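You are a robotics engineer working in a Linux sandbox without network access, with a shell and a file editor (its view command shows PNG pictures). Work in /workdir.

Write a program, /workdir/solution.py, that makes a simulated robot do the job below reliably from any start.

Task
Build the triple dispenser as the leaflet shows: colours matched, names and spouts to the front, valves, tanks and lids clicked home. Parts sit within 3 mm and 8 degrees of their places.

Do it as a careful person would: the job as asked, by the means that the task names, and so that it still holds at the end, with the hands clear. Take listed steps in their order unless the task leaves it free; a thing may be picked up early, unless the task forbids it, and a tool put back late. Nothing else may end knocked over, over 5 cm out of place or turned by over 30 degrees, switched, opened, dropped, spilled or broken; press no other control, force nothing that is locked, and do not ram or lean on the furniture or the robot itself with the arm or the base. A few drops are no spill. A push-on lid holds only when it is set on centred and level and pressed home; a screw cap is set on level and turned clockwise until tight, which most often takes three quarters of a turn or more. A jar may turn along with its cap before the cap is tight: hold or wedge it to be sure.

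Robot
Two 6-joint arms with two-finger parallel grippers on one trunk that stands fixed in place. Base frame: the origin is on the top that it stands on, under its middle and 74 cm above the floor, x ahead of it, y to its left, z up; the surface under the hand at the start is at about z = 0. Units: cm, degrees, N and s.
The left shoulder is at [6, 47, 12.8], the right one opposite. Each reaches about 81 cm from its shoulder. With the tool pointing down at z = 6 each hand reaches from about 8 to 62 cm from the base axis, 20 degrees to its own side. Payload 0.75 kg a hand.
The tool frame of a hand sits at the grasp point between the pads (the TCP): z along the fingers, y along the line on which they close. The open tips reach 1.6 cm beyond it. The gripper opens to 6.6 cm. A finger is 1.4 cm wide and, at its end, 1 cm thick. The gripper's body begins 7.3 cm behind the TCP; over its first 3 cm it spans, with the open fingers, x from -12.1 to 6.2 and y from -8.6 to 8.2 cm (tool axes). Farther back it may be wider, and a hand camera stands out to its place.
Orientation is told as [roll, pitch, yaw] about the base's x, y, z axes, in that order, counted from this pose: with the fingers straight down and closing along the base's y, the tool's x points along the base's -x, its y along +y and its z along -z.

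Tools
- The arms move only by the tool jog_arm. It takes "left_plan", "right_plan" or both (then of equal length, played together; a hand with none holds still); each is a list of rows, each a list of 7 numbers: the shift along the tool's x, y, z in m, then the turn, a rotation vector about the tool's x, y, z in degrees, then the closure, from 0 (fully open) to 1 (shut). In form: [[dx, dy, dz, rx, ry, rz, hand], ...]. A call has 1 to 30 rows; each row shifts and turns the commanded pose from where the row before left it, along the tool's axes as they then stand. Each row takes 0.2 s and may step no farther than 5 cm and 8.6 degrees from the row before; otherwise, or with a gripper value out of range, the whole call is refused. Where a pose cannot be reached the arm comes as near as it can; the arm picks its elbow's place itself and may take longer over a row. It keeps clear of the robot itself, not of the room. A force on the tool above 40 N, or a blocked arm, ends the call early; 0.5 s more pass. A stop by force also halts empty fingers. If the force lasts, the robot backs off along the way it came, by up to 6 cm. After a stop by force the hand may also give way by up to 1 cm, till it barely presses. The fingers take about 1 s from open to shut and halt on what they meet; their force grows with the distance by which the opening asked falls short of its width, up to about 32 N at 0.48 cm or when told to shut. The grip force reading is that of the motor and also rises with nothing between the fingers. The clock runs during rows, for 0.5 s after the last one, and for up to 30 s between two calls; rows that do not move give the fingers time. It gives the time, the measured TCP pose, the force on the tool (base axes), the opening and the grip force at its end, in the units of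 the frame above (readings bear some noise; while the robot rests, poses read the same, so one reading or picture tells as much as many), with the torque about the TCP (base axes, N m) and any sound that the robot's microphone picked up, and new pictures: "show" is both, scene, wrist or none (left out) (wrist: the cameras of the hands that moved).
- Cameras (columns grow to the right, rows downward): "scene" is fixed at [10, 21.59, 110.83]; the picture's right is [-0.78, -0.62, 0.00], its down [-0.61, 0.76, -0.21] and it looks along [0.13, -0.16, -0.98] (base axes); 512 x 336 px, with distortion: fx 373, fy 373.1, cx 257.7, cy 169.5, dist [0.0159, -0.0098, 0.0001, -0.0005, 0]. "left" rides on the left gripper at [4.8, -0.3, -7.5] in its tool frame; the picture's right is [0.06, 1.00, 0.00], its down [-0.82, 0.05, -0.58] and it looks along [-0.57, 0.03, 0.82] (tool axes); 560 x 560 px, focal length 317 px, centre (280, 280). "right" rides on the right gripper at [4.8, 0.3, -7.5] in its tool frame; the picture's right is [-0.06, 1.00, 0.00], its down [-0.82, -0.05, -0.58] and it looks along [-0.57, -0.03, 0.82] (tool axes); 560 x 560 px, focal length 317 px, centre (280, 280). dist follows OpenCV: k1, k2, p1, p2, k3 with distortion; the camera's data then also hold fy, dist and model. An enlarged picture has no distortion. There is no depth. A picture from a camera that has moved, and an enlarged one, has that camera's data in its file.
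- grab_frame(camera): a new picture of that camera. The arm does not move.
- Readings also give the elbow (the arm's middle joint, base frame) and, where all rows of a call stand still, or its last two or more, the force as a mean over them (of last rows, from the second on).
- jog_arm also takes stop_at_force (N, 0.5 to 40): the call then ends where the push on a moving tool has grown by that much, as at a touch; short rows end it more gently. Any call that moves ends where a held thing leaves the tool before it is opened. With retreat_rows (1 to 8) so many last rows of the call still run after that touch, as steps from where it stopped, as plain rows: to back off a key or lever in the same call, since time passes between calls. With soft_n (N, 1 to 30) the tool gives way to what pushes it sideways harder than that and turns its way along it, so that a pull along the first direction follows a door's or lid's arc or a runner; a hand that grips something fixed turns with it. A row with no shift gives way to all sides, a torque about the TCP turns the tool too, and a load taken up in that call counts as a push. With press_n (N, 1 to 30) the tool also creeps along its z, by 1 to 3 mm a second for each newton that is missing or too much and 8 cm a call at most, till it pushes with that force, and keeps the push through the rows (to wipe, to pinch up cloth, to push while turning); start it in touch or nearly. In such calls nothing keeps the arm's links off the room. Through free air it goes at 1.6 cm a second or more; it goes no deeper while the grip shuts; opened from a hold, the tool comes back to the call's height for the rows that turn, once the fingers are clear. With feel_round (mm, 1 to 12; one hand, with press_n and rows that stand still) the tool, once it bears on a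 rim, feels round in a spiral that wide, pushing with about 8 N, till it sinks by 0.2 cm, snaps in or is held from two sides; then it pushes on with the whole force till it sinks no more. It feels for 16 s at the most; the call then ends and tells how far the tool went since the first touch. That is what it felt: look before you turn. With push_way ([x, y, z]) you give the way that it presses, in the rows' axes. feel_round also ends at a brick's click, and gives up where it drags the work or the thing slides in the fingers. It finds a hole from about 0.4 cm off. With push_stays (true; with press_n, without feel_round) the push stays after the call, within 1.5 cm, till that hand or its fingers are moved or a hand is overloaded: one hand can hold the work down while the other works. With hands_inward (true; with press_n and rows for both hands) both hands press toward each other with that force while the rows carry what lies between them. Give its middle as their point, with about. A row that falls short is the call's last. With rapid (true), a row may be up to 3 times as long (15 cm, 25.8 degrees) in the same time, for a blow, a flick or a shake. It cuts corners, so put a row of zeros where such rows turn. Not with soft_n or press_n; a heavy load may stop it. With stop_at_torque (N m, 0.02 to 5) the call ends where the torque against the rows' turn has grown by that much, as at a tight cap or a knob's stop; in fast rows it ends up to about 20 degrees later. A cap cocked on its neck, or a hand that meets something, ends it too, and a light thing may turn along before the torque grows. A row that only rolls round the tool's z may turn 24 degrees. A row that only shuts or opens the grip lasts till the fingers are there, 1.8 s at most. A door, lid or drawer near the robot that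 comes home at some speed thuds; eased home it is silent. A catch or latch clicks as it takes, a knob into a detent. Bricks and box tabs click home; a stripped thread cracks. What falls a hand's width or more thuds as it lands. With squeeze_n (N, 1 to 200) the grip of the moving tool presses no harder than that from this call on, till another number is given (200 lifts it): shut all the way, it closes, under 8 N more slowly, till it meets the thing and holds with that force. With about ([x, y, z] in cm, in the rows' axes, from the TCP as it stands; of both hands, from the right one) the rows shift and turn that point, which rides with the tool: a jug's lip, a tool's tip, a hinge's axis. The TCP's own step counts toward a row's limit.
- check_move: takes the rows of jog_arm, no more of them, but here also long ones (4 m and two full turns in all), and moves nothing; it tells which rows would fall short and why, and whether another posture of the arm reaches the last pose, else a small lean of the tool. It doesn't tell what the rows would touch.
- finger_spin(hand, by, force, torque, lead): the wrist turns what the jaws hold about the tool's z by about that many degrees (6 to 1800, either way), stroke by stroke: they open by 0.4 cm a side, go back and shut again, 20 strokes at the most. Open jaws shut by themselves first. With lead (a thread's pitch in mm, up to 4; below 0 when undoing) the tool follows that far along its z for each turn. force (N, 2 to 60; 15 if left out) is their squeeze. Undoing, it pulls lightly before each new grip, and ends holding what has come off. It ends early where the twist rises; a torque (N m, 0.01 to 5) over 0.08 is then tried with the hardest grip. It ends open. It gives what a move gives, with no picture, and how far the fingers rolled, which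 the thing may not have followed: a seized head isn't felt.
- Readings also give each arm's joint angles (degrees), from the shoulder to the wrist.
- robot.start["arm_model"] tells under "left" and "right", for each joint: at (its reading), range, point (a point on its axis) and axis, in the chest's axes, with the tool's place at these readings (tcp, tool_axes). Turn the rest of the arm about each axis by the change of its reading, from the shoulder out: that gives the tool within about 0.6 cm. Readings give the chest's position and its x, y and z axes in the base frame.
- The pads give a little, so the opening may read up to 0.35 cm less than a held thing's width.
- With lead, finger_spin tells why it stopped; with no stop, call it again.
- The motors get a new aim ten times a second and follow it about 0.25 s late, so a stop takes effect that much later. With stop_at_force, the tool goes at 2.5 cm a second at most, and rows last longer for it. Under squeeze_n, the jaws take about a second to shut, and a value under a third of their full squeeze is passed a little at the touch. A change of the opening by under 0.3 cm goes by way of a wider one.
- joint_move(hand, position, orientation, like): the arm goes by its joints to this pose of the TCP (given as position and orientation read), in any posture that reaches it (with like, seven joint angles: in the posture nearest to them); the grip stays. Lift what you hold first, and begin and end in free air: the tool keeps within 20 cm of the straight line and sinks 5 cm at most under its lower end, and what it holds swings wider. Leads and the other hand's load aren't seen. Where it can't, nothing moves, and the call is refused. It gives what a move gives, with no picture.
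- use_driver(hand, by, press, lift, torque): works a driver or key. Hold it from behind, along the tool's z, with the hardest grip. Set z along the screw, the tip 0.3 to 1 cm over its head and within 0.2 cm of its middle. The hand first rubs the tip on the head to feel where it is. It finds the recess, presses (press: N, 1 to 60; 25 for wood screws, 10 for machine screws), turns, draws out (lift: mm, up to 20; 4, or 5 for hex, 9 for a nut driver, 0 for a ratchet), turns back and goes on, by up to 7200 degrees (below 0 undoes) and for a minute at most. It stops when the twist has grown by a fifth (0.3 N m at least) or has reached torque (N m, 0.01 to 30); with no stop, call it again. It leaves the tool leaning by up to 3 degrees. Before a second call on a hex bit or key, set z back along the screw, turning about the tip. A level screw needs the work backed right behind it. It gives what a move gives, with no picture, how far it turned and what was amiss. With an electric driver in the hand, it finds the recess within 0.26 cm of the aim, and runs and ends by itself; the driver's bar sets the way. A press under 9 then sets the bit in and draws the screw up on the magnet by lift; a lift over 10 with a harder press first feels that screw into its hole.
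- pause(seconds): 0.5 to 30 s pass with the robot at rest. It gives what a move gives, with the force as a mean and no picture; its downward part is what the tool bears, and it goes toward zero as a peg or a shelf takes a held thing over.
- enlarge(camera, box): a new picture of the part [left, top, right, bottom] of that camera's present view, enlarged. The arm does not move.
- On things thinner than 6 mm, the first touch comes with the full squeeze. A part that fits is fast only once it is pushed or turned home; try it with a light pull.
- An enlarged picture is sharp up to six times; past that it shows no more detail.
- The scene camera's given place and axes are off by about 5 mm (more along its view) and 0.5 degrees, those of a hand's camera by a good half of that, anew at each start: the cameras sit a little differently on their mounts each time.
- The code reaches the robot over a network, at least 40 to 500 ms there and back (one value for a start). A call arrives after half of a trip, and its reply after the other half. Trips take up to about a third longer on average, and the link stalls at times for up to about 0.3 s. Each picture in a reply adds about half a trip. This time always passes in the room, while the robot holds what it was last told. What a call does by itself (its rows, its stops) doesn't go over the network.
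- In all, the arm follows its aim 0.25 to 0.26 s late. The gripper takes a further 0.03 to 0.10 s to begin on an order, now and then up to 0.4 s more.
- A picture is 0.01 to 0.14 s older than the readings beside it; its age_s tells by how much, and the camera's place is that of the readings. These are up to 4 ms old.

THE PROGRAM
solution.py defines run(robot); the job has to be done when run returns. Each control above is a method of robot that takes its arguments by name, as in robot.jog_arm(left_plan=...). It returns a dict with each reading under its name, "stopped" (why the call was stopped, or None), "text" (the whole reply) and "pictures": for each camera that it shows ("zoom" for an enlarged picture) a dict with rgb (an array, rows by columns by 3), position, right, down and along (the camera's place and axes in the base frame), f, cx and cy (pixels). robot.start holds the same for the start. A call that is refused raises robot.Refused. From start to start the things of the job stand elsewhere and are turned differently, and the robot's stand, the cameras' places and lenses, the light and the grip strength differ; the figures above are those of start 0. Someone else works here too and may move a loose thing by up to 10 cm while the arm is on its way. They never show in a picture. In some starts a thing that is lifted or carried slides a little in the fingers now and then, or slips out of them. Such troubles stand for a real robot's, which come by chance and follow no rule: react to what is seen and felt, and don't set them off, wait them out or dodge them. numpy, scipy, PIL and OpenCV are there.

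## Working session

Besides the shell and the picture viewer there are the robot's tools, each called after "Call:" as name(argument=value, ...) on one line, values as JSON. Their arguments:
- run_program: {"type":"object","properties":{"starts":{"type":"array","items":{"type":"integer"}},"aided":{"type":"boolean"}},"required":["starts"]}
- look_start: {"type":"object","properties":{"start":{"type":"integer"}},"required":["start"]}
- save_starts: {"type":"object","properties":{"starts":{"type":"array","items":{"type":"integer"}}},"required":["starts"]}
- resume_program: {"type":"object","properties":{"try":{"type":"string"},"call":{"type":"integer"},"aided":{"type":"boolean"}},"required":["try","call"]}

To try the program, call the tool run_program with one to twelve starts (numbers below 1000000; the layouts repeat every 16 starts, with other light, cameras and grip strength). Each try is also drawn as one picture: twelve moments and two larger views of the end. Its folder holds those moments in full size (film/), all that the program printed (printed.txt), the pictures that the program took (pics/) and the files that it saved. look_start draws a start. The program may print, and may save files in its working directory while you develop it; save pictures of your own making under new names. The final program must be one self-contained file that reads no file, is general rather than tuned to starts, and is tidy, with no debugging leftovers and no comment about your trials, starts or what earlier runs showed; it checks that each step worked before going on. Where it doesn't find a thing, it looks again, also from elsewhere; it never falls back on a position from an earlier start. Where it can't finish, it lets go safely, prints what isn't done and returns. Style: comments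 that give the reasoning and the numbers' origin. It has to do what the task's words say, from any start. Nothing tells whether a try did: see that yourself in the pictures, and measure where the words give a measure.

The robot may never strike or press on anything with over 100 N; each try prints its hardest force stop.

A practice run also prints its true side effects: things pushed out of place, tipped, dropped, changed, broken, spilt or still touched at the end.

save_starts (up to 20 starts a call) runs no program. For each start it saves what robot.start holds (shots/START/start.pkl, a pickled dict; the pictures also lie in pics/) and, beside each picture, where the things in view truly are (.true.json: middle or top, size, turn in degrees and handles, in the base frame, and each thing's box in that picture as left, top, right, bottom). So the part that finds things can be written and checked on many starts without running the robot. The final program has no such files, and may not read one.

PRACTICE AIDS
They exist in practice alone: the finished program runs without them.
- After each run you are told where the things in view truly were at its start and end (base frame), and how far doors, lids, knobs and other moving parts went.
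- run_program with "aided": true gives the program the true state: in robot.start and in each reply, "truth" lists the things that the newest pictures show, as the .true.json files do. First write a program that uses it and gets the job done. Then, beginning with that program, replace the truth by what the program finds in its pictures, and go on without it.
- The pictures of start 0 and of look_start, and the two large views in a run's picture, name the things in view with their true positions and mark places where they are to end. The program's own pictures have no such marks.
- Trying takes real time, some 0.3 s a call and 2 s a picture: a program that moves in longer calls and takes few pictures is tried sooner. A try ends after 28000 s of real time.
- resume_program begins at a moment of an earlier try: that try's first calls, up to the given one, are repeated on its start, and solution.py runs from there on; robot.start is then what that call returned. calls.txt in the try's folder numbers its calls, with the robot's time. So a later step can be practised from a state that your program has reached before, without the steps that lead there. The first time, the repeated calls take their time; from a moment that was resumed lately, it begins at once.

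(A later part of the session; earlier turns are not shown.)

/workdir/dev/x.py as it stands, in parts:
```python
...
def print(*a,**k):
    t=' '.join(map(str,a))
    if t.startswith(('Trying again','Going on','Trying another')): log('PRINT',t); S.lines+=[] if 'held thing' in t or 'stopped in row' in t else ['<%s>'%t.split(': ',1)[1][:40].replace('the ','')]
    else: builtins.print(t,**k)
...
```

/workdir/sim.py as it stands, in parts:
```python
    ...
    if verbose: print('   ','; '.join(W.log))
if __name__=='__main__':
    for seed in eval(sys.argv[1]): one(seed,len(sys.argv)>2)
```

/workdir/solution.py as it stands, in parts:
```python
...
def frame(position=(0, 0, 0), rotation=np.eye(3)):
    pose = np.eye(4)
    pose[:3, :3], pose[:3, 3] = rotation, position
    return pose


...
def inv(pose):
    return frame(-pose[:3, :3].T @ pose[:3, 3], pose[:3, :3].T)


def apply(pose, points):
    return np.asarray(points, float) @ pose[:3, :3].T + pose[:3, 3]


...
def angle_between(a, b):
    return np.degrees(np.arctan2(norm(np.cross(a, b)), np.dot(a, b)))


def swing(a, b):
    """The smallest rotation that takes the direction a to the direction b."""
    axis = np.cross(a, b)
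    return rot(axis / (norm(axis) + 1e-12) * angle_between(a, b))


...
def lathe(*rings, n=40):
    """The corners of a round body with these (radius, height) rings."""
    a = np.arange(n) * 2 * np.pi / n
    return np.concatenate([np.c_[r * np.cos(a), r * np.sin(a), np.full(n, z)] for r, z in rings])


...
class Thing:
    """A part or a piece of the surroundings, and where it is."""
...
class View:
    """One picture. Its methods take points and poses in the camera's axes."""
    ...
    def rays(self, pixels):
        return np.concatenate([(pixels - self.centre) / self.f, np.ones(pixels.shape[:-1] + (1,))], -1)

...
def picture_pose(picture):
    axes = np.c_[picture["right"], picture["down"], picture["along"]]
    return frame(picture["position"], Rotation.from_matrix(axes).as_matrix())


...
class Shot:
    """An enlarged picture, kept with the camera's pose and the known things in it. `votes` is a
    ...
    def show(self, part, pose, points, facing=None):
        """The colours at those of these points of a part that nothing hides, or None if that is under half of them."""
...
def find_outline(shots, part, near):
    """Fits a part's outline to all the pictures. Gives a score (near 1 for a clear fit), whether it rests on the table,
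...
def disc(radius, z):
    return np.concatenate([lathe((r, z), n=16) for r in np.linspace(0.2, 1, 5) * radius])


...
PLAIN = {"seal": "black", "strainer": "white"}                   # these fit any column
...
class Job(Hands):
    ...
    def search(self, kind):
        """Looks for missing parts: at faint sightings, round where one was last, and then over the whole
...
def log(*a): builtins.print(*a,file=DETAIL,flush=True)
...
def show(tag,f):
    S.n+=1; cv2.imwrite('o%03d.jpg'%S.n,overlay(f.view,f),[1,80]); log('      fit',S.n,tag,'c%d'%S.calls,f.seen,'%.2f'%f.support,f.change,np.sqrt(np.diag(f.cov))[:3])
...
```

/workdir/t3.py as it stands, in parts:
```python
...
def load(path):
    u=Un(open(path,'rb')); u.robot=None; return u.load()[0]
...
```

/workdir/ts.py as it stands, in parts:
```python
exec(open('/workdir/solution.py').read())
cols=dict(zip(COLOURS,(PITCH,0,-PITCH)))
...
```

```bash
cd /workdir && sed -n 110,250p src/30_vision.py >/dev/null; sed -n 1,289p src/50_eye.py
```

```text
# ---------------------------------------------------------------------------
# The hand cameras, tied to the calibration.
# ---------------------------------------------------------------------------

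# What no model of a fixed thing gets right: shifts and turns of its fit.
MODEL_ERROR = spread(0.025, 0.025, 0.04, 0.15, 0.15, 0.08)


class Eye:
    """The camera on an arm's hand, with its latest picture."""

    def __init__(self, arm):
        self.arm, self.calibration = arm, arm.calibration
        picture = arm.robot.start["pictures"][arm.side]
        # The fingers fill the sides of a picture from row 205 down.
        self.white, self.tints = table_colour(picture["rgb"][:200].reshape(-1, 3)), []
        self.view = View(picture, self.white)
        self.find_mount()

    def receive(self, reply, name):
        picture = reply["pictures"][name]
        self.arm.ear.hear(reply)
        self.arm.is_read_at(picture_pose(picture) @ inv(self.arm.nominal_mount))
        return picture

    def look(self):
        picture = self.receive(self.arm.robot.grab_frame(camera=self.arm.side), self.arm.side)
        self.balance(picture)
        self.view = View(picture, self.white)
        return self.view

    def balance(self, picture):
        """Exposure and cast differ from camera to camera, so colours are told relative to
        the table's. That is learnt from high views of the stretch before the leaflet."""
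        camera = self.arm.camera()
        pixels = np.stack(np.meshgrid(np.arange(0, 560, 6), np.arange(0, 200, 6)), -1).reshape(-1, 2)
        rays = self.view.rays(pixels) @ camera[:3, :3].T
        ground = camera[:2, 3] + rays[:, :2] * camera[2, 3] / np.maximum(-rays[:, 2:], 0.01)
        columns, rows = pixels[(np.abs(ground - (28, 0)) < (18, 55)).all(1)].T
        if camera[2, 3] > 24 and len(rows) > len(pixels) / 2:
            self.tints.append(table_colour(picture["rgb"][rows, columns]))
            self.white = np.median(self.tints, 0)

    def zoom(self, point, radius):
        """An enlarged view of a ball round a point."""
        seen = apply(inv(self.arm.camera()), point)
        half = np.clip(self.view.f * radius / max(seen[2], 1), self.view.size[0] / 12, self.view.size[0] / 2 - 1)
        middle = np.clip(self.view.pixels(seen), half, self.view.size - half)
        box = [int(round(value)) for value in (*(middle - half), *(middle + half))]
        return View(self.receive(self.arm.robot.enlarge(camera=self.arm.side, box=box), "zoom"), self.white)

    def find_mount(self):
        """The fingers' outline tells how the camera really sits on the hand."""
        rows = Calibration.MOUNT[self.arm.side]

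        def expect():
            slopes = np.zeros((6, 40))
            slopes[:, rows] = -adjoint(self.arm.mount())
            return inv(self.arm.mount()), slopes

        pose, slopes = expect()
        fit = Fit(self.view, finger_solids(self.arm.opening), pose, slopes @ self.calibration.cov @ slopes.T,
                  reaches=(30, 22, 12, 6, 3, 3), step=3)
        if fit.support > 0.8:
            self.calibration.update(expect, fit, spread(0.02, 0.02, 0.03, 0.05, 0.05, 0.05))

    def fingers(self, margin=0.12):
        return [(solid, inv(self.arm.mount())) for solid in finger_solids(self.arm.opening, margin)]

    def scene(self, things):
        """These things as (solid, pose) in the camera's axes."""
        to_camera = inv(self.arm.camera())
        return [(solid, to_camera @ thing.pose) for thing in things for solid in thing.solids]

    def carried(self, part):
        """The same for a part in this hand, whose pose is in the tool's axes."""
        return [(solid, inv(self.arm.mount()) @ part.pose) for solid in part.solids] if part else []

    def expectation(self, pose, on_base):
        """A function that predicts where the camera sees a pose, given in the
        dispenser's axes or the robot's, and how that depends on the calibration."""
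        side = self.arm.side

        def expect():
            slopes = np.zeros((6, 40))
            world = self.calibration.base() @ pose if on_base else pose
            if on_base:
                slopes[:, Calibration.BASE] = adjoint(inv(world) @ frame(self.calibration.state[:3]))[:, [0, 1, 2, 5]]
            joints = -adjoint(inv(world) @ self.arm.pose()) @ jacobian(self.arm.true_joints(), side)
            slopes[:, Calibration.OFFSETS[side]] = slopes[:, Calibration.PLAY[side]] = joints
            slopes[:, Calibration.MOUNT[side]] = -adjoint(inv(world) @ self.arm.camera())
            return inv(self.arm.camera()) @ world, slopes

        return expect

    def fit(self, solids, expect, own, others, view=None):
        """Fits solids near where they are expected, searching as far as that is in doubt."""
        view = view or self.view
        pose, slopes = expect()
        cov = 2 * slopes @ self.calibration.cov @ slopes.T + own
        corners = np.concatenate([solid.corners for solid in solids if solid.colour])
        seen = apply(pose, corners)
        corners = corners[view.inside(view.pixels(seen), -40) & (seen[:, 2] > 1)]
        changes = np.linalg.cholesky(cov).T
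        moved = np.array([(view.pixels(apply(pose @ twist(change), corners)) - view.pixels(apply(pose, corners))).ravel()
                          for change in changes])
        reach = int(np.clip(2.5 * norm(moved) / max(len(corners), 1) ** 0.5, 5, 60))

        def fit_from(start):
            return Fit(view, solids, start, cov, others, reaches=(min(reach, 14), min(reach, 8), 5, 3, 3))

        fit = fit_from(view.align(solids, pose, others, reach)[0] if reach > 9 else pose)
        if fit.support < 0.7 and reach > 40 and fit.seen > 100:
            # So far off, a large thing is not only shifted but warped. It is sought
            # again from a grid of starts along the two ways that are most in doubt.
            ways = np.linalg.svd(moved, full_matrices=False)[0].T[:2] @ changes
            starts = [view.align(solids, pose @ twist(steps @ ways), others, 24)
                      for steps in itertools.product(np.arange(-1.8, 1.9, 0.6), repeat=2)]
            starts.sort(key=lambda start: -start[1])
            fit = max([fit] + [fit_from(start) for start, _ in starts[:4]], key=lambda fit: fit.hits)
        return fit

    def find_dispenser(self):
        """Searches the picture, redrawn as from above, for the three coloured
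        pairs of rims. Gives a score (near 3 for a clear view), pose and colour order."""
        per_cm, best = 2.5, (0.0, None, None)
        steps = np.arange(-34, 34, 1 / per_cm)
        across = np.abs(np.arange(-10, 11)) / per_cm
        for yaw in range(-24, 25, 4):
            ahead = shift(34, 0, 0) @ turn(z=yaw)
            columns = dict.fromkeys(COLOURS, 0.0)
            for x, z, (a, b) in ((0, DECK + SOCKET_RIM, (2.5, 2.5)), (SLOT_X, FLOOR + SLOT_RIM, (0.9, 2.9))):
                grid = np.stack(np.meshgrid(steps + x, steps, [z], indexing="ij"), -1)[:, :, 0]
                pixels = self.view.pixels(apply(inv(self.arm.camera()) @ ahead, grid))
                above = self.view.sample(pixels)
                off_rim = np.maximum(across[:, None] - a, across - b)
                near, far = np.exp(-(off_rim / 0.4) ** 2), np.exp(-off_rim ** 2)
                for colour in COLOURS:
                    like = likeness(above, colour).clip(0, 1) * self.view.inside(pixels)
                    rim = cv2.filter2D(like, -1, near / near.sum() - far / far.sum())
                    columns[colour] = columns[colour] + np.sqrt(cv2.dilate(rim, None).clip(0))
            for order in itertools.permutations(COLOURS):
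                total = sum(np.roll(columns[colour], round(k * PITCH * per_cm), 1) for colour, k in zip(order, (-1, 0, 1)))
                _, score, _, (j, i) = cv2.minMaxLoc(cv2.GaussianBlur(total, (0, 0), 1))
                if score > best[0]:
                    best = score, ahead @ shift(steps[i], steps[j]), order
        return best

    def leaflet_scores(self, poses):
        """For each pose, how much whiter the picture is inside the sheet's edges than outside."""
        across, up = np.linspace(-20, 20, 24), np.linspace(1, 20, 8)
        white = likeness(cv2.GaussianBlur(self.view.image, (0, 0), 1), "white").clip(0, 1.2)
        white[self.view.mask(self.fingers(0.4))] = np.nan
        sides = []
        for inset in (0.6, -0.6):
            edge = [(inset, y, 0) for y in across] + [(x, y, 0) for x in up for y in both(21 - inset)]
            edge = np.c_[apply(turn(y=-60), edge), np.ones(len(edge))]
            pixels = self.view.pixels((edge @ (inv(self.arm.camera()) @ poses).transpose(0, 2, 1))[..., :3])
            columns, rows = np.moveaxis(np.round(pixels).astype(int).clip(0, self.view.size - 1), -1, 0)
            sides.append(np.where(self.view.inside(pixels), white[rows, columns], np.nan))
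        return np.nansum((sides[0] - sides[1]).clip(-0.4, 0.4), 1)

    def spot(self, known):
        """The loose parts in the picture. `known` things are looked past."""
        view, camera = self.view, self.arm.camera()
        others = self.scene(known) + self.fingers()
        rays = view.rays(np.stack(np.meshgrid(*map(np.arange, view.size)), -1)) @ camera[:3, :3].T
        ground = camera[:3, 3] + rays * (camera[2, 3] - 2) / np.maximum(-rays[..., 2:], 0.01)
        # Past 60 degrees from the vertical, things hide each other and their places are too unsure.
        free = (-rays[..., 2] > 0.5 * norm(rays, axis=2)) & (np.abs(ground[..., :2] - (38, 0)) < (36, 70)).all(2)
        free &= ~view.mask(others, grow=2)
        smooth, found = cv2.GaussianBlur(view.image, (0, 0), 1), []
        for colour in (*COLOURS, "black", "white"):
            like = likeness(smooth, colour)
            if colour == "white":
                like = like - cv2.morphologyEx(like, cv2.MORPH_OPEN, np.ones((25, 25), np.uint8))
            patches = (like > (0.55 if colour == "black" else 0.25)) & free
            for contour in cv2.findContours(patches.astype(np.uint8), cv2.RETR_EXTERNAL, cv2.CHAIN_APPROX_NONE)[0]:
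                contour = contour if colour in COLOURS else cv2.convexHull(contour)
                if cv2.contourArea(contour) > 50:
                    blob = (cv2.drawContours(np.zeros(free.shape, np.uint8), [contour], 0, 1, -1) > 0) & free
                    match = blob.sum() > 50 and self.identify(blob, colour, float(np.median(like[blob])), free, others)
                    if match:
                        found.append(match)
                        free &= ~view.mask(self.scene([match]))
        return found

    def strays(self, part, known):
        """Where patches lie that have about a part's colour and size and are none of the `known` things, the likeliest first."""
        view, camera, others, found = self.view, self.arm.camera(), self.scene(known) + self.fingers(0.5), []
        shows = patches(view, part.colour, others) > 0
        shows = cv2.morphologyEx(shows.astype(np.uint8), cv2.MORPH_OPEN, np.ones((3, 3), np.uint8))
        _, _, sizes, middles = cv2.connectedComponentsWithStats(shows)
        size = np.ptp(whole_solids(part.kind, part.colour)[0].corners, axis=0)
        for area, middle, depth in zip(sizes[1:, cv2.CC_STAT_AREA], middles[1:], view.cast(others, middles[1:])[1]):
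            ray = camera[:3, :3] @ view.rays(middle)
            depth = min(depth, camera[2, 3] / max(-ray[2], 0.01)) - size.min() / 2
            share, point = area * (depth / view.f) ** 2 / (size.prod() / size.min()), camera[:3, 3] + depth * ray
            # The robot's own dark feet and pole are left out.
            on_table = (np.abs(point - (36, 0, 8)) < (36, 75, 10)).all() and norm(point[:2]) > 9
            if 0.25 < share < 3 and depth > 12 and on_table and norm(np.abs(point[:2]) - SHOULDERS["left"][:2]) > 12:
                found.append((abs(np.log(share)), point))
        return [point for _, point in sorted(found, key=lambda stray: stray[0])]

    def identify(self, blob, colour, depth_of_colour, free, others):
        """Tries each kind of part on a patch of colour. Gives the part that fits best, if any does."""
        view, camera, best = self.view, self.arm.camera(), (0, None)
        # The table shows through a tank, which leaves it little more than half the colour.
        kinds = ["tank"] * (depth_of_colour < 0.9) + ["plate", "valve", "lid"] * (depth_of_colour > 0.6)
        kinds = {"white": ["strainer"], "black": ["seal"]}.get(colour, kinds)
        target = np.argwhere(blob).mean(0)[::-1]

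        def on_table(pixel, height):
            ray = camera[:3, :3] @ view.rays(pixel)
            return (camera[:3, 3] - ray * (camera[2, 3] - height) / ray[2]) * (1, 1, 0)

        for kind in kinds:
            trials = []
            for yaw in range(0, {"plate": 180, "valve": 90}.get(kind, 1), 15):
                part = Thing(kind, colour, turn(z=yaw))
                height = part.middle()[2]
                part.pose[:3, 3] = on_table(target, height)
                for _ in range(3):
                    shape = view.mask(self.scene([part])[:1]) & free
                    moments = cv2.moments(shape.astype(np.uint8))
                    middle = np.array([moments["m10"], moments["m01"]]) / moments["m00"] if shape.any() else target
                    part.pose[:3, 3] += on_table(target, height) - on_table(middle, height)
                trials.append(((shape & blob).sum() / (shape | blob).sum(), part))
            overlap, part = max(trials, key=lambda trial: trial[0])
            if overlap > 0.5:
                fit = self.fit(part.solids, self.expectation(part.pose, False), spread(0.4, 0.4, 0.05, 0.3, 0.3, 8), others)
                part.pose, part.evidence = camera @ fit.pose, fit.hits * fit.support * overlap ** 2
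                score = overlap + fit.support
                if fit.support > 0.6 and fit.hits > 6 and score > best[0]:
                    best = score, part
        return best[1]

    def read_front(self, part, others):
        """Looks closely for a plate's name or a valve's spout. If the picture
        tells, turns the part's pose so that they face its front and returns True."""
        if part.kind == "plate" and abs(self.facing(part)) < 0.33:
            return False
        view = self.zoom(part.middle(), 6)
        others = self.scene(others) + self.fingers()
        fit = self.fit(part.solids, self.expectation(part.pose, False), spread(0.15, 0.15, 0.05, 0.3, 0.3, 3), others, view)
        if fit.support < 0.6:
            return False

        def visible(points, pose):
            """The pixels of those of the points that nothing hides."""
            seen = apply(pose, points)
            pixels = view.pixels(seen)
            depth = view.cast([(solid, pose) for solid in part.solids[:2]] + others, pixels)[1]
            return pixels[view.inside(pixels) & (depth > seen[:, 2] - 0.1)]

        if part.kind == "plate":
            away = 0 if self.facing(part) > 0 else 180
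            grid = [(-0.7, y, z) for y in np.linspace(-1.6, 1.6, 50) for z in np.linspace(1.1, 1.9, 12)]
            pixels = visible(grid, fit.pose @ turn(z=away))
            if len(pixels) < len(grid) / 2:
                return False
            # White letters lift the colour's weakest channel well above that of the bare face.
            weakest = view.sample(pixels[:, None]).min(2)
            lettered = (weakest > 1.5 * np.percentile(weakest, 20) + 0.03).mean()
            if 0.03 < lettered < 0.1:
                return False
            yaw = away if lettered >= 0.1 else away + 180
        else:
            # Polished metal mirrors light and dark in streaks, where the table is even.
            light = np.log(cv2.GaussianBlur(view.image.mean(2), (0, 0), 1.5) + 0.1)
            streaks = np.hypot(*np.gradient(light)) * view.f / fit.pose[2, 3]
            grid = [(x, y, 1.5) for x in np.linspace(-4.6, -3, 16) for y in np.linspace(-0.4, 0.4, 7)]
            shares = []
            for yaw in range(0, 360, 90):
                columns, rows = visible(grid, fit.pose @ turn(z=yaw)).astype(int).T
                shares.append((streaks[rows, columns] > 1.0).mean() if len(rows) > 25 else np.nan)
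            shares = np.array(shares)
            if (shares > 0.35).sum() != 1 or (shares > 0.2).sum() != 1:
                return False
            yaw = 90 * np.nanargmax(shares)
        part.pose, part.front_known = part.pose @ turn(z=yaw), True
        return True

    def facing(self, part):
        """The cosine between a part's front and the way to the camera."""
        way = self.arm.camera()[:3, 3] - part.middle()
        return -part.pose[:3, 0] @ way / norm(way)
```

```bash
cd /workdir && ls runs/050_start148/x04* runs/050_start148/x03* runs/050_start155/x0[12]* ; python3 - <<'EOF'
import cv2,numpy as np,glob
fs=sorted(glob.glob('/workdir/runs/050_start148/x0[34]*.jpg'))[1:4]+sorted(glob.glob('/workdir/runs/050_start155/x0[12]*.jpg'))[2:4]
ims=[cv2.resize(cv2.imread(f),None,fx=.6,fy=.6,interpolation=cv2.INTER_AREA) for f in fs]; print(fs)
w=max(i.shape[1] for i in ims)
cv2.imwrite('/workdir/v/m.png',np.vstack([np.pad(i,((0,0),(0,w-i.shape[1]),(0,0))) for i in ims]))
EOF
```

```text
runs/050_start148/x0311.jpg
runs/050_start148/x0350.jpg
runs/050_start148/x0385.jpg
runs/050_start148/x0400.jpg
runs/050_start148/x0413.jpg
runs/050_start148/x0423.jpg
runs/050_start148/x0438.jpg
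runs/050_start148/x0451.jpg
runs/050_start148/x0459.jpg
runs/050_start155/x0131.jpg
runs/050_start155/x0162.jpg
runs/050_start155/x0195.jpg
runs/050_start155/x0209.jpg
runs/050_start155/x0250.jpg
runs/050_start155/x0291.jpg
['/workdir/runs/050_start148/x0350.jpg', '/workdir/runs/050_start148/x0385.jpg', '/workdir/runs/050_start148/x0400.jpg', '/workdir/runs/050_start155/x0195.jpg', '/workdir/runs/050_start155/x0209.jpg']
```

View /workdir/v/m.png

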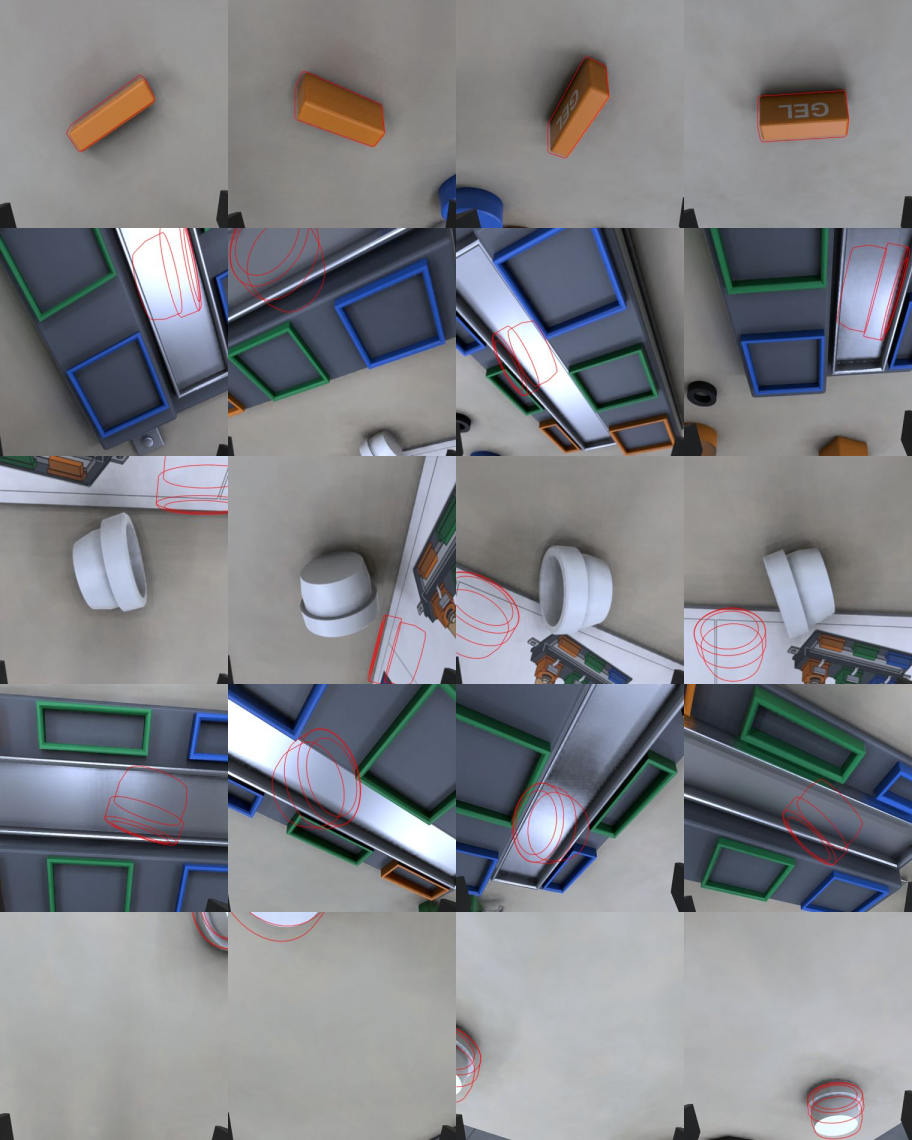

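```bash
cd /workdir && sed -n 108,250p src/30_vision.py; cat ed.py; grep -E "examine|^==|TROUBLE|find_pose|DROP" runs/050_start155/detail.txt | awk '/DROP strainer/{f=1} f' | head -16 | cut -c1-190
```

```text
    def align(self, solids, pose, others, reach):
        """Slides a model up to `reach` pixels to where its colours stand out
        most from what surrounds it. Gives the new pose and that contrast."""
        drawn = self.mask([(solid, pose) for solid in solids if solid.colour])
        if not drawn.any():
            return pose, 0.0
        x, y, width, height = cv2.boundingRect(drawn.astype(np.uint8))
        room = reach + 6
        window = np.s_[max(y - room, 0):y + height + room, max(x - room, 0):x + width + room]
        free, total = ~self.mask(others)[window], 0.0
        for colour in {solid.colour for solid in solids} - {None}:
            shape = self.mask([(solid, pose) for solid in solids if solid.colour == colour and not solid.hole])
            shape = (shape & ~self.mask([(solid, pose) for solid in solids if solid.hole]))[window].astype(np.float32)
            pattern = shape - cv2.GaussianBlur(shape, (0, 0), 3)
            like = likeness(self.image[window], colour).clip(0, 1.3)
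            detail = cv2.copyMakeBorder((like - cv2.GaussianBlur(like, (0, 0), 8)) * free, *[reach] * 4, cv2.BORDER_CONSTANT)
            total = total + cv2.matchTemplate(detail, pattern, cv2.TM_CCORR) / (np.abs(pattern).sum() + 30)
        _, contrast, _, place = cv2.minMaxLoc(total)
        middle = np.array([x + width / 2, y + height / 2])
        return frame(rotation=swing(self.rays(middle), self.rays(middle + place - reach))) @ pose, contrast

    def outline(self, solid, pose, step):
        """Points every `step` pixels round a solid's outline: in its own axes,
        in the picture, and the outward directions there."""
        corners = apply(pose, solid.corners)
        if corners[:, 2].min() < 1:
            return np.zeros((0, 3)), np.zeros((0, 2)), np.zeros((0, 2))
        flat = self.pixels(corners)
        a = cv2.convexHull(flat.astype(np.float32), returnPoints=False)[:, 0]
        b = np.roll(a, -1)
        sides = flat[b] - flat[a]
        lengths = norm(sides, axis=1) + 1e-9
        ends = np.r_[0, np.cumsum(lengths)]
        along = np.arange(step / 2, ends[-1], step)
        k = np.searchsorted(ends, along) - 1
        a, b, share = a[k], b[k], ((along - ends[k]) / lengths[k])[:, None]
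        pixels = flat[a] + share * sides[k]
        normals = sides[k, ::-1] * (1, -1) / lengths[k, None]
        normals *= np.sign(((pixels - flat.mean(0)) * normals).sum(1))[:, None]
        share = share * corners[a, 2:] / (share * corners[a, 2:] + (1 - share) * corners[b, 2:])
        return solid.corners[a] * (1 - share) + solid.corners[b] * share, pixels, normals

    def edges(self, pixels, normals, colour, reach):
        """Looks up to `reach` pixels along each normal for the step out of this
        colour. Gives the edge's offset and its strength."""
        steps = np.arange(-reach - 4, reach + 4.1, 0.5)
        sideways = np.array([-1.5, 0, 1.5])[:, None] * (normals[:, ::-1] * (1, -1))[:, None, None]
        line = self.sample(pixels[:, None, None] + steps[:, None, None] * normals[:, None, None] + sideways).mean(2)
        # A face seen at a glancing angle mirrors the room and keeps only a quarter
        # of its colour. Levelling off the scale makes its outer edge the strongest.
        like = likeness(line, colour)
        total = np.cumsum(0.55 * np.tanh(like / 0.3) if colour in COLOURS else like, 1)
        k, rows = np.arange(8, len(steps) - 8), np.arange(len(pixels))
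        strength = (total[:, k - 1] - total[:, k - 6] - total[:, k + 5] + total[:, k]) / 5
        strength = np.abs(strength) if colour.startswith("shade") else strength
        best = np.argmax(np.minimum(strength, 0.4 + 0.3 * strength) * (1 - 0.5 * (steps[k] / reach) ** 2), 1)
        # The share of each pixel that has the inner colour places the edge to a fraction of a pixel.
        around = line[rows[:, None], k[best, None] + np.arange(-7, 8)]
        inner, outer = around[:, 1:4].mean(1), around[:, -4:-1].mean(1)
        contrast = inner - outer
        share = np.einsum("nkc,nc->nk", around[:, 3:-3] - outer[:, None], contrast)
        share = np.clip(share / ((contrast ** 2).sum(1, keepdims=True) + 1e-9), 0, 1)
        return steps[k[best]] + (share.sum(1) - 4.5) / 2, strength[rows, best]


class Fit:
    """A model fitted to a view.

    `pose` and `cov` say where the solids are expected in the camera's axes and
    how surely (as a twist in the solids' own axes); `others` are the (solid,
    pose) that may hide them. Afterwards `pose` and `cov` include what the
    picture shows, `seen` counts the outline points that ought to be visible
    and `support` is the share of them that lie on an edge."""

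    # Neighbouring edge points share their errors, so each counts as worse than it is.
    EDGE_SIGMA = 1.3
    WEAKEST_EDGE = 0.14

    def __init__(self, view, solids, pose, cov, others=(), reaches=(14, 8, 4, 3), step=5):
        self.view, self.solids, self.others, self.step = view, solids, list(others), step
        prior, change = np.linalg.inv(cov), np.zeros(6)
        self.pose, self.information = pose, np.zeros((6, 6))
        # An enlarged picture also enlarges what the model has wrong.
        scale = float(np.clip(view.f / 450, 1, 2))
        sigma = self.EDGE_SIGMA * scale
        for reach in np.round(np.multiply(reaches, scale)):
            points, targets, normals = self.measure(reach)
            for width in (reach, 0.6 * reach, 0.35 * reach, 0.35 * reach):
                error, slopes = self.errors(points, targets, normals)
                weights = 1 / (1 + (error / width) ** 2) ** 2 / max(sigma, 0.35 * reach) ** 2
                self.information = slopes.T @ (slopes * weights[:, None])
                change -= np.linalg.solve(self.information + prior, slopes.T @ (weights * error) + prior @ change)
                self.pose = pose @ twist(change)
        self.on_edge = np.abs(self.errors(points, targets, normals)[0]) < sigma
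        self.targets = targets
        self.cov = np.linalg.inv(self.information + prior)
        self.change = change
        self.surprise = float(np.sqrt(change @ prior @ change))
        self.hits = int(self.on_edge.sum())
        self.support = self.hits / max(self.seen, 1)

    def measure(self, reach):
        view = self.view
        drawn = [(k, s) for k, s in enumerate(self.solids) if s.colour]
        outlines = [view.outline(solid, self.pose, self.step) for _, solid in drawn]
        owner = np.concatenate([np.full(len(o[0]), k) for (k, _), o in zip(drawn, outlines)]).astype(int)
        points, pixels, normals = (np.concatenate(column) for column in zip(*outlines))
        scene = [(solid, self.pose) for solid in self.solids] + self.others
        colours = np.array([solid.colour or "" for solid, _ in scene] + [""])
        colour, hole = colours[owner], np.array([s.hole for s in self.solids])[owner]
        # A point counts if nothing lies before it, and its own colour does not go on beyond it.
        own = len(self.solids)
        within = view.cast(scene, pixels - 0.7 * normals)[0]
        beyond, behind = view.cast(scene, pixels + 3 * normals)
        depth = apply(self.pose, points)[:, 2]
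        open_beyond = (colours[beyond] != colour) & ((beyond < own) | (behind > depth - 0.6))
        visible = (within < own) & (colours[within] == colour) & (hole | open_beyond) & view.inside(pixels)
        normals = np.where(hole[:, None], -normals, normals)
        found, offsets = np.zeros(len(points), bool), np.zeros(len(points))
        for name in set(colour[visible]):
            k = np.flatnonzero(visible & (colour == name))
            offsets[k], strength = view.edges(pixels[k], normals[k], name, reach)
            found[k] = strength > self.WEAKEST_EDGE
        # An edge that borders on something nearer is that thing's edge. One where
        # another thing of the same colour ends tells nothing either way.
        targets = pixels + offsets[:, None] * normals
        inner = view.cast(self.others, (targets - 1.5 * normals)[found])[0]
        outer, distance = view.cast(self.others, (targets + 2 * normals)[found])
        shared = (colours[own:][inner] == colour[found]) & (colours[own:][outer] != colour[found])
        self.seen = int(visible.sum() - shared.sum())
        found[found] = (distance > depth[found] - 0.6) & ~shared
        return points[found], targets[found], normals[found]

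    def errors(self, points, targets, normals):
        """The points' distances from their edges, and how these change with a twist."""
        seen = apply(self.pose, points)
        depth = np.maximum(seen[:, 2:], 0.3)
        slope = np.c_[normals, -(normals * seen[:, :2]).sum(1, keepdims=True) / depth] * self.view.f / depth
        slope = slope @ self.pose[:3, :3]
        error = ((self.view.pixels(seen) - targets) * normals).sum(1)
        return error, np.c_[slope, np.radians(np.cross(points, slope))]
def sub(f,a,b):
    f='/workdir/'+f; s=open(f).read(); assert s.count(a)==1,(f,s.count(a),a); open(f,'w').write(s.replace(a,b))
def between(f,a,b,new):
    f='/workdir/'+f; s=open(f).read(); assert s.count(a)==1,(f,s.count(a),a); i=s.index(a); j=s.index(b,i) if b else len(s); open(f,'w').write(s[:i]+new+s[j:])
#### DROP strainer c162
 = examine strainer [30.82 11.09  1.10] c182
      find_pose score 0.48 resting True lead 1.0
      find_pose score 0.41 resting True lead 1.4
   examined False 4 middle [31.14 13.14  1.80] tilt 72 resting True fallen False front True truth ([46.5, 0.8, 1.5], 0)
 = examine strainer [10.90 19.77  0.70] c195
      find_pose score 0.61 resting False lead 0.0
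      find_pose score 0.61 resting True lead 1.8
   examined True 4 middle [ 4.36 25.71  2.10] tilt 179 resting True fallen True front True truth ([4.0, 26.1, 1.5], 180)
== strainer [ 4.36 25.74] left tilt 32 cost 10.9 -> [14.17  8.04] t484 c211 [-57.86  17.28 131.83 -94.18  47.87 142.25]
 = examine strainer [12.74  5.45  2.68] c235
      find_pose score 0.84 resting True lead 0.0
      find_pose score 0.85 resting True lead 2.0
   examined True 4 middle [13.21  7.69  2.32] tilt 73 resting True fallen True front True truth ([13.1, 7.7, 2.2], 73)
== strainer [14.02  8.88] left tilt -24 cost 5.2 -> [13.00 14.67] t587 c250 [-81.19  30.87  92.18   5.50  95.11   7.41]
TROUBLE there is no room for the hand at the strainer []
```

```bash
cd /workdir && ls runs/050_start146/pics | grep png | sed -n '88,104p' | tr '\n' ' '; cat > lv.py <<'EOF'
import sys,glob,pickle,json,os
exec(open('/workdir/solution.py').read())
from PIL import Image
def events(kinds,pat='runs/050_*'):
    for d in sorted(glob.glob(pat)):
        txt=open(d+'/detail.txt').read()
        white=[np.array(list(map(float,w.split()))) for w in re.findall(r'array\(\[([^\]]*)\]',re.search(r'^white.*',txt,re.M).group().replace(',',' '))[:2]]
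        for m in re.finditer(r' = examine (.*?) \[(.*?)\] c(\d+)\n(?:.*\n)*?   examined (\w+) (\d) middle \[(.*?)\] tilt (\d+).*truth (.*)',txt):
            name,near,c0,ok,n,mid,tilt,truth=m.groups(); kind=name.split()[-1]
            if kind not in kinds or ok!='True': continue
            near=np.array(list(map(float,near.split()))); colour=PLAIN.get(kind,name.split()[0])
            zs=[f for f in sorted(glob.glob(d+'/pics/*_zoom.png')) if int(os.path.basename(f).split('_')[0])>int(c0)][:int(n)]
            shots=[]
            for f in zs:
                j=json.load(open(f[:-3]+'json')); k=int(os.path.basename(f).split('_')[0])
                side=int(os.path.exists(d+'/pics/%03d_right.png'%(k-1)))
                v=View(dict(j,rgb=np.array(Image.open(f).convert('RGB'))),white[side]); cam=picture_pose(j)
                cam=cam@frame(rotation=swing(v.rays(v.size/2),apply(inv(cam),near)))
                shots.append(Shot(v,cam,[],colour))
            yield d[-3:]+'/'+c0,Thing(kind,colour,np.eye(4)),near,shots,int(tilt),truth
if __name__=='__main__':
    data=[]
    for name,part,near,shots,tilt,truth in events(sys.argv[1:]):
        score,resting,pose,poses=find_outline(shots,part,near); data.append((name,part.kind,part.colour,[(s.view.image,s.view.f,s.view.centre,s.camera) for s in shots],poses,pose))
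        print(name,part,'%.2f'%score,tilt,'%.0f'%angle_between(pose[:3,2],(0,0,1)),truth,flush=True)
    pickle.dump(data,open('/tmp/lv_%s.pkl'%sys.argv[1],'wb'))
EOF
python3 lv.py lid
```

```text
260_right.png 262_right.png 270_right.png 278_right.png 280_right.png 281_zoom.png 283_right.png 284_zoom.png 287_right.png 288_zoom.png 291_right.png 292_zoom.png 294_right.png 296_right.png 305_right.png 307_right.png 318_right.png 144/673 orange lid 0.31 0 60 ([41.2, -9.5, 1.2], 0)
146/236 blue lid 0.95 180 1 ([38.5, -26.0, 1.2], 180)
146/272 blue lid 0.61 90 91 ([26.8, -27.1, 2.7], 90)
146/314 blue lid 0.23 180 73 ([13.1, -19.6, 1.2], 180)
146/351 blue lid 0.60 90 90 ([26.0, -27.7, 2.7], 90)
146/392 blue lid 0.12 180 73 ([13.0, -19.6, 1.2], 178)
146/431 blue lid 0.67 90 89 ([26.8, -27.2, 2.7], 90)
146/472 blue lid 0.30 180 90 ([13.0, -19.7, 1.2], 180)
147/118 blue lid 0.83 0 2 ([24.7, -15.6, 1.2], 0)
147/432 orange lid 0.38 143 79 ([43.9, -4.4, 1.2], 0)
147/472 orange lid 0.57 90 90 ([43.9, -4.4, 1.2], 0)
149/671 blue lid 0.90 98 81 ([30.9, 8.7, 3.7], 81)
149/685 blue lid 0.78 98 81 ([30.9, 8.7, 3.7], 81)
149/706 blue lid 0.88 99 83 ([30.9, 8.7, 3.7], 81)
150/180 blue lid 0.46 179 90 ([11.2, -25.2, 1.2], 180)
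150/224 blue lid 0.74 90 89 ([36.0, -40.1, 2.7], 90)
150/268 blue lid 0.44 179 86 ([38.5, -45.2, 1.2], 180)
150/304 blue lid 0.63 90 88 ([35.8, -40.2, 2.7], 90)
150/345 blue lid 0.45 179 81 ([38.5, -45.1, 1.2], 180)
150/381 blue lid 0.64 90 87 ([36.0, -40.1, 2.7], 90)
150/422 blue lid 0.51 179 101 ([38.5, -45.1, 1.2], 179)
154/176 blue lid 0.15 180 25 ([32.0, -19.8, 1.2], 180)
154/213 blue lid 0.67 90 90 ([25.7, -20.4, 2.7], 90)
154/256 blue lid 0.36 0 87 ([13.9, -19.5, 1.2], 0)
154/513 blue lid 0.40 0 69 ([36.7, -24.8, 1.2], 0)
155/150 green lid -0.09 0 90 ([32.3, -11.2, 1.2], 0)
```

```bash
cd /workdir && cat > t.py <<'EOF'
import pickle
exec(open('/workdir/solution.py').read())
data=pickle.load(open('/tmp/lv_lid.pkl','rb'))
for name,kind,colour,shots,poses,pose in data:
    if name not in ('146/236','146/272','146/351','147/118','149/671','149/706','150/224','150/304','154/213','147/472'): continue
    part=Thing(kind,colour,pose); out={0:[],2.4:[]}
    for (im,f,c,cam),p in zip(shots,poses):
        sh=Shot(View(dict(rgb=im,f=f,cx=c[0]+.5,cy=c[1]+.5),1),cam,[],colour)
        for z,n in ((0,-1),(2.4,1)):
            a=angle_between(p[:3,:3]@(0,0,n),cam[:3,3]-apply(p,(0,0,z)))
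            if a>78: continue
            rings=[sh.show(part,p,lathe((r,z),n=24)) for r in (2.55,2.2,1.9)]
            if any(r is None or len(r)<24 for r in rings): continue
            L=[np.log(r.mean(1)+.05) for r in rings]
            d=sh.show(part,p,disc(2.1,z)); u=np.ptp(np.percentile(np.log(d.mean(1)+.05),(10,90)))
            out[z].append('%d:%.2f/%.2f'%(a,np.median(L[0]-L[1]),u))
    print(name,'%.0f'%angle_between(pose[:3,2],(0,0,1)),'A',*out[0],' B',*out[2.4])
EOF
python3 t.py
```

```text
146/236 1 A  B 7:0.69/0.45 47:0.73/1.39 45:0.41/0.91 47:0.52/0.82
146/272 91 A 74:-0.03/0.55  B 49:-0.03/1.37 53:0.02/0.27 75:0.05/0.27
146/351 90 A 74:0.09/0.30  B 59:-0.05/0.82 43:-0.00/0.41 38:0.05/1.10
147/118 2 A  B 51:-0.02/0.92 8:-0.14/0.10 48:-0.01/0.07 46:-0.01/0.07
147/472 90 A 65:0.03/0.29 75:-0.02/0.63 46:0.00/0.13 60:0.01/0.26 51:0.36/0.37  B
149/671 81 A  B 38:-0.06/0.19 39:-0.05/0.19
149/706 83 A  B 39:-0.08/0.18 39:-0.07/0.18
150/224 89 A 19:0.03/0.66 62:0.31/0.73 73:0.26/0.33  B 54:0.08/0.15 49:0.06/0.17
150/304 88 A 72:0.16/0.31  B 33:-0.19/0.78
154/213 90 A  B 35:0.12/1.05 71:-0.02/0.72 70:0.00/0.33 56:0.03/0.21
```

```bash
cd /workdir && python3 - <<'EOF'
import cv2,numpy as np,glob
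fs=sorted(glob.glob('/workdir/runs/050_start149/x06*.jpg'))[:1]+sorted(glob.glob('/workdir/runs/050_start151/x*.jpg'))[:2]+sorted(glob.glob('/workdir/runs/050_start152/x*.jpg'))[:2]
ims=[cv2.resize(cv2.imread(f),None,fx=.6,fy=.6,interpolation=cv2.INTER_AREA) for f in fs]; print(fs)
w=max(i.shape[1] for i in ims)
cv2.imwrite('/workdir/v/m.png',np.vstack([np.pad(i,((0,0),(0,w-i.shape[1]),(0,0))) for i in ims]))
EOF
grep -E "examine|TROUBLE|INJECT|PRINT" runs/050_start152/detail.txt | head -22 | cut -c1-170; cat tt.py
```

```text
['/workdir/runs/050_start149/x0683.jpg', '/workdir/runs/050_start151/x0076.jpg', '/workdir/runs/050_start151/x0091.jpg', '/workdir/runs/050_start152/x0258.jpg', '/workdir/runs/050_start152/x0306.jpg']
   INJECT rise 1 4 [32.39 52.67  6.78] c222
PRINT Trying another spot: the left arm ended early: stopped in row 9 (left hand): the held thing left the tool; the commanded pose is now the measured one.
TROUBLE the held thing left the tool ['DROP:rise', 'thud', 'sought']
PRINT Trying again: the held thing left the tool.
 = examine blue valve [36.23 52.89  1.80] c252
   examined False 2 middle [38.78 47.40  5.24] tilt 90 resting False fallen False front True truth ([30.4, 38.8, 2.3], 90)
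PRINT Trying again: no valve is to be seen.
 = examine blue valve [31.05 38.22  2.10] c294
   examined True 4 middle [31.25 39.45  2.49] tilt 90 resting True fallen True front True truth ([30.4, 38.8, 2.3], 90)
 = examine blue valve [13.16  6.00  2.64] c331
   examined True 4 middle [13.04  6.42  2.91] tilt 0 resting True fallen False front True truth ([14.4, 5.5, 2.6], 0)
   INJECT travel 6 16 [39.64 17.37 14.18] c424
TROUBLE the held thing left the tool ['thud', 'DROP:travel']
PRINT Trying again: the held thing left the tool.
 = examine seal [42.66 19.26  0.49] c428
   examined True 4 middle [42.65 19.22  0.64] tilt 0 resting True fallen False front True truth ([42.9, 18.5, 0.5], 0)
   INJECT travel 7 11 [36.36  7.21 12.72] c456
PRINT Trying again: the seal does not sit in its place.
 = examine seal [36.37  7.10  7.00] c462
   examined True 4 middle [37.58  8.10  7.83] tilt 46 resting False fallen True front True truth ([37.7, 7.5, 7.7], 46)
 = examine seal [13.06 15.06  1.27] c500
   examined True 4 middle [13.30 15.17  0.74] tilt 0 resting True fallen False front True truth ([13.6, 14.9, 0.5], 0)
import sys,random
exec(open('/workdir/solution.py').read())
rnd=random.Random(int(sys.argv[1]))
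cols=dict(zip(COLOURS,(PITCH,0,-PITCH)))
fixed=[Thing("robot",None,np.eye(4),robot_solids()),Thing('d',None,shift(34,8,0),base_solids(cols)),Thing('l',None,shift(54,8,0),leaflet_solids())]
for k in range(8):
    while True:
        p=np.array([rnd.uniform(16,45),rnd.uniform(-35,45),0])
        if Room(fixed,None).distance(p[None]+(0,0,.3),2.5)>3: break
    fixed.append(Thing(rnd.choice(STEPS[1:]),'blue',shift(*p)))
room=Room(fixed,lambda s,p:0.)
cases=[('plate',(0,90,0)),('plate',(0,-90,0)),('plate',(90,0,0)),('plate',(0,180,0)),('valve',(0,90,0)),('valve',(90,0,0)),('valve',(0,142,0)),('valve',(142,0,0)),('valve',(0,-145,0)),('seal',(0,90,0)),('tank',(0,90,0)),('tank',(0,180,0)),('strainer',(0,73,0)),('strainer',(0,180,0)),('lid',(0,90,0)),('lid',(0,180,0))]
for kind,r in cases:
    if len(sys.argv)>2 and kind not in sys.argv[2:]: continue
    part=Thing(kind,PLAIN.get(kind,'green'),np.eye(4))
    while True:
        part.pose=shift(rnd.uniform(16,45),rnd.uniform(-30,40))@turn(z=rnd.uniform(0,360))@turn(*r); part.pose[2,3]=-part.lowest(part.pose)
        if room.distance(apply(part.pose,part.corners))>1.5: break
    part.fallen=True; out=[]; t0=time.time(); p0=part.middle()
    for k in range(6):
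        m=best_tumble(room,part)
        if not m.side: out.append('STUCK'); break
        tl=lambda T:angle_between(T[:3,2],(0,0,-1))
        out.append('%s c%.1f hand %.0f>%.0f part>%.0f(x%.1f)'%(m.side[0],m.cost,tl(part.pose@m.grasp),tl(m.goal@m.grasp),angle_between(m.goal[:3,2],(0,0,1)),m.goal[2,0]))
        up=m.goal[2,:3]
        rest=[(0,0,1),(0,0,-1)]
        if kind=='plate': rest+=[(1,0,0),(-1,0,0),(0,1,0),(0,-1,0)]
        elif kind=='valve': rest=[(0,0,1),(-1,0,0),(0,1,0),(0,-1,0)]+[turn(*a)[2,:3] for a in ((0,142,0),(0,-145,0),(142,0,0),(-142,0,0))]
        else:
            h=up[:2]/(norm(up[:2])+1e-9); a=np.radians(73 if kind=='strainer' else 90); rest.append((*h*np.sin(a),np.cos(a)))
        b=min(rest,key=lambda b:angle_between(b,up))
        part.pose=m.goal@frame(rotation=swing(np.array(b,float),up)); part.pose[2,3]-=part.lowest(part.pose)
        if part.pose[2,2]>.99 or (kind=='seal' and part.pose[2,2]<-.99): break
    print(kind,r,np.round(p0[:2]),' | '.join(out),'%.0fs'%(time.time()-t0),flush=True)
```

View /workdir/v/m.png

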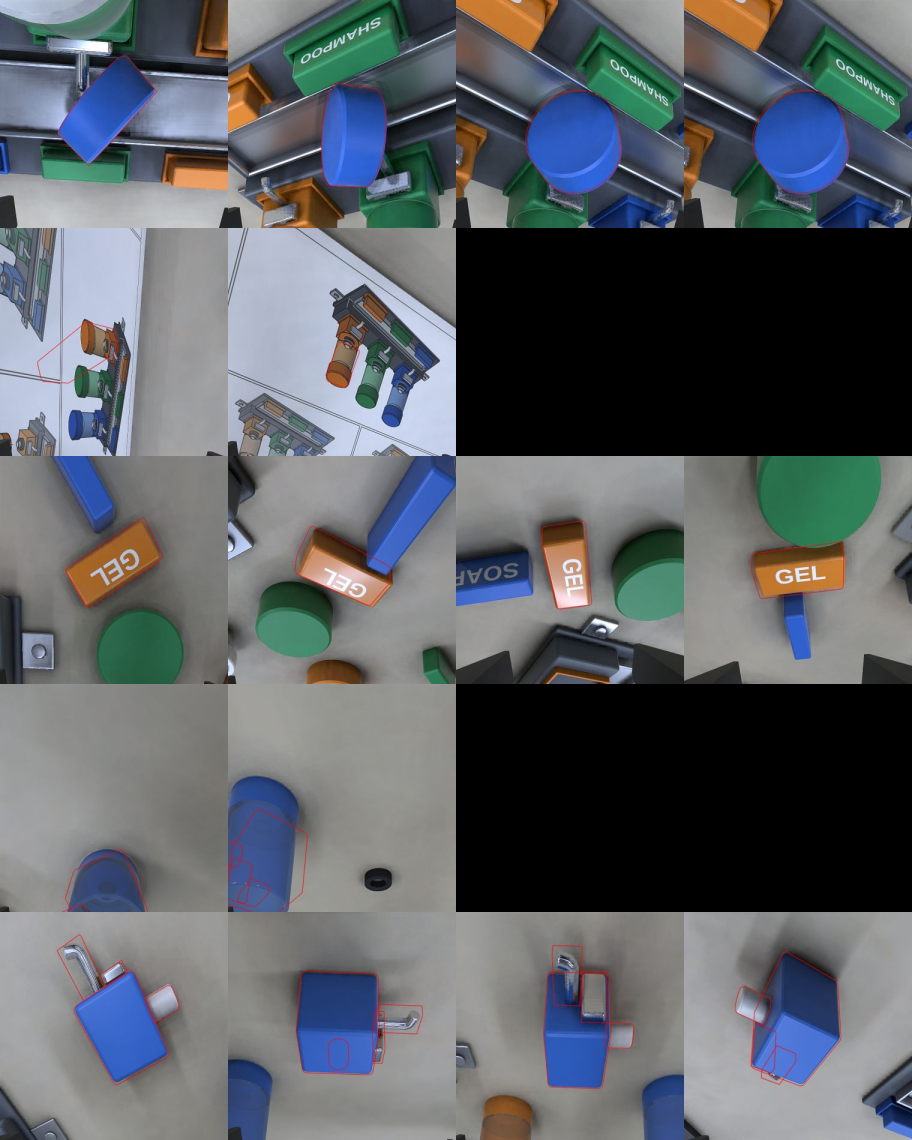

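```bash
cd /workdir && python3 - <<'EOF'
import glob,re
for f in sorted(glob.glob('runs/0[345]*/detail.txt')):
    L=open(f).read().split('\n'); last=None
    for i,l in enumerate(L):
        if l.startswith('== ') or l.startswith('#### DROP'): last=i
        if ('TEXT' in l and 'held thing left' in l or 'has slipped' in l and l.startswith('TROUBLE')) and last is not None:
            seg=L[last:i]
            if any('INJECT' in s for s in seg): continue
            stages=[s.split()[0] if not s.strip().startswith('fit') else s.split()[2] for s in seg if s.strip().startswith(('approach','lower','fit','press'))]
            print(f[5:17],L[last][:34],'|',' '.join(stages)[-60:],'|',re.sub(r'.*(row \d+).*',r'\1',l)[:30])
EOF
```

```text
038_start112 == green valve [32.32 31.00] left  | table table approach lower held | row 9
038_start117 == blue tank [44.68 40.31] left ti | table table approach lower | row 4
041_start123 == green valve [34.96 29.77] left  | table table approach lower held | row 9
043_start134 == blue plate [16.49  3.89] left t | able approach lower held base held approach base held sought | row 1
048_start142 == green plate [ 38.22 -20.27] rig | se held approach base held sought held sought approach lower | TROUBLE the green plate has sl
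049_start142 == seal [12.16 35.20] left tilt 24 | table table approach lower held | row 12
050_start155 #### DROP green tank c78 | table table approach lower held | row 8
050_start155 == blue valve [18.61 13.05] left t | table table approach lower approach | row 1
```

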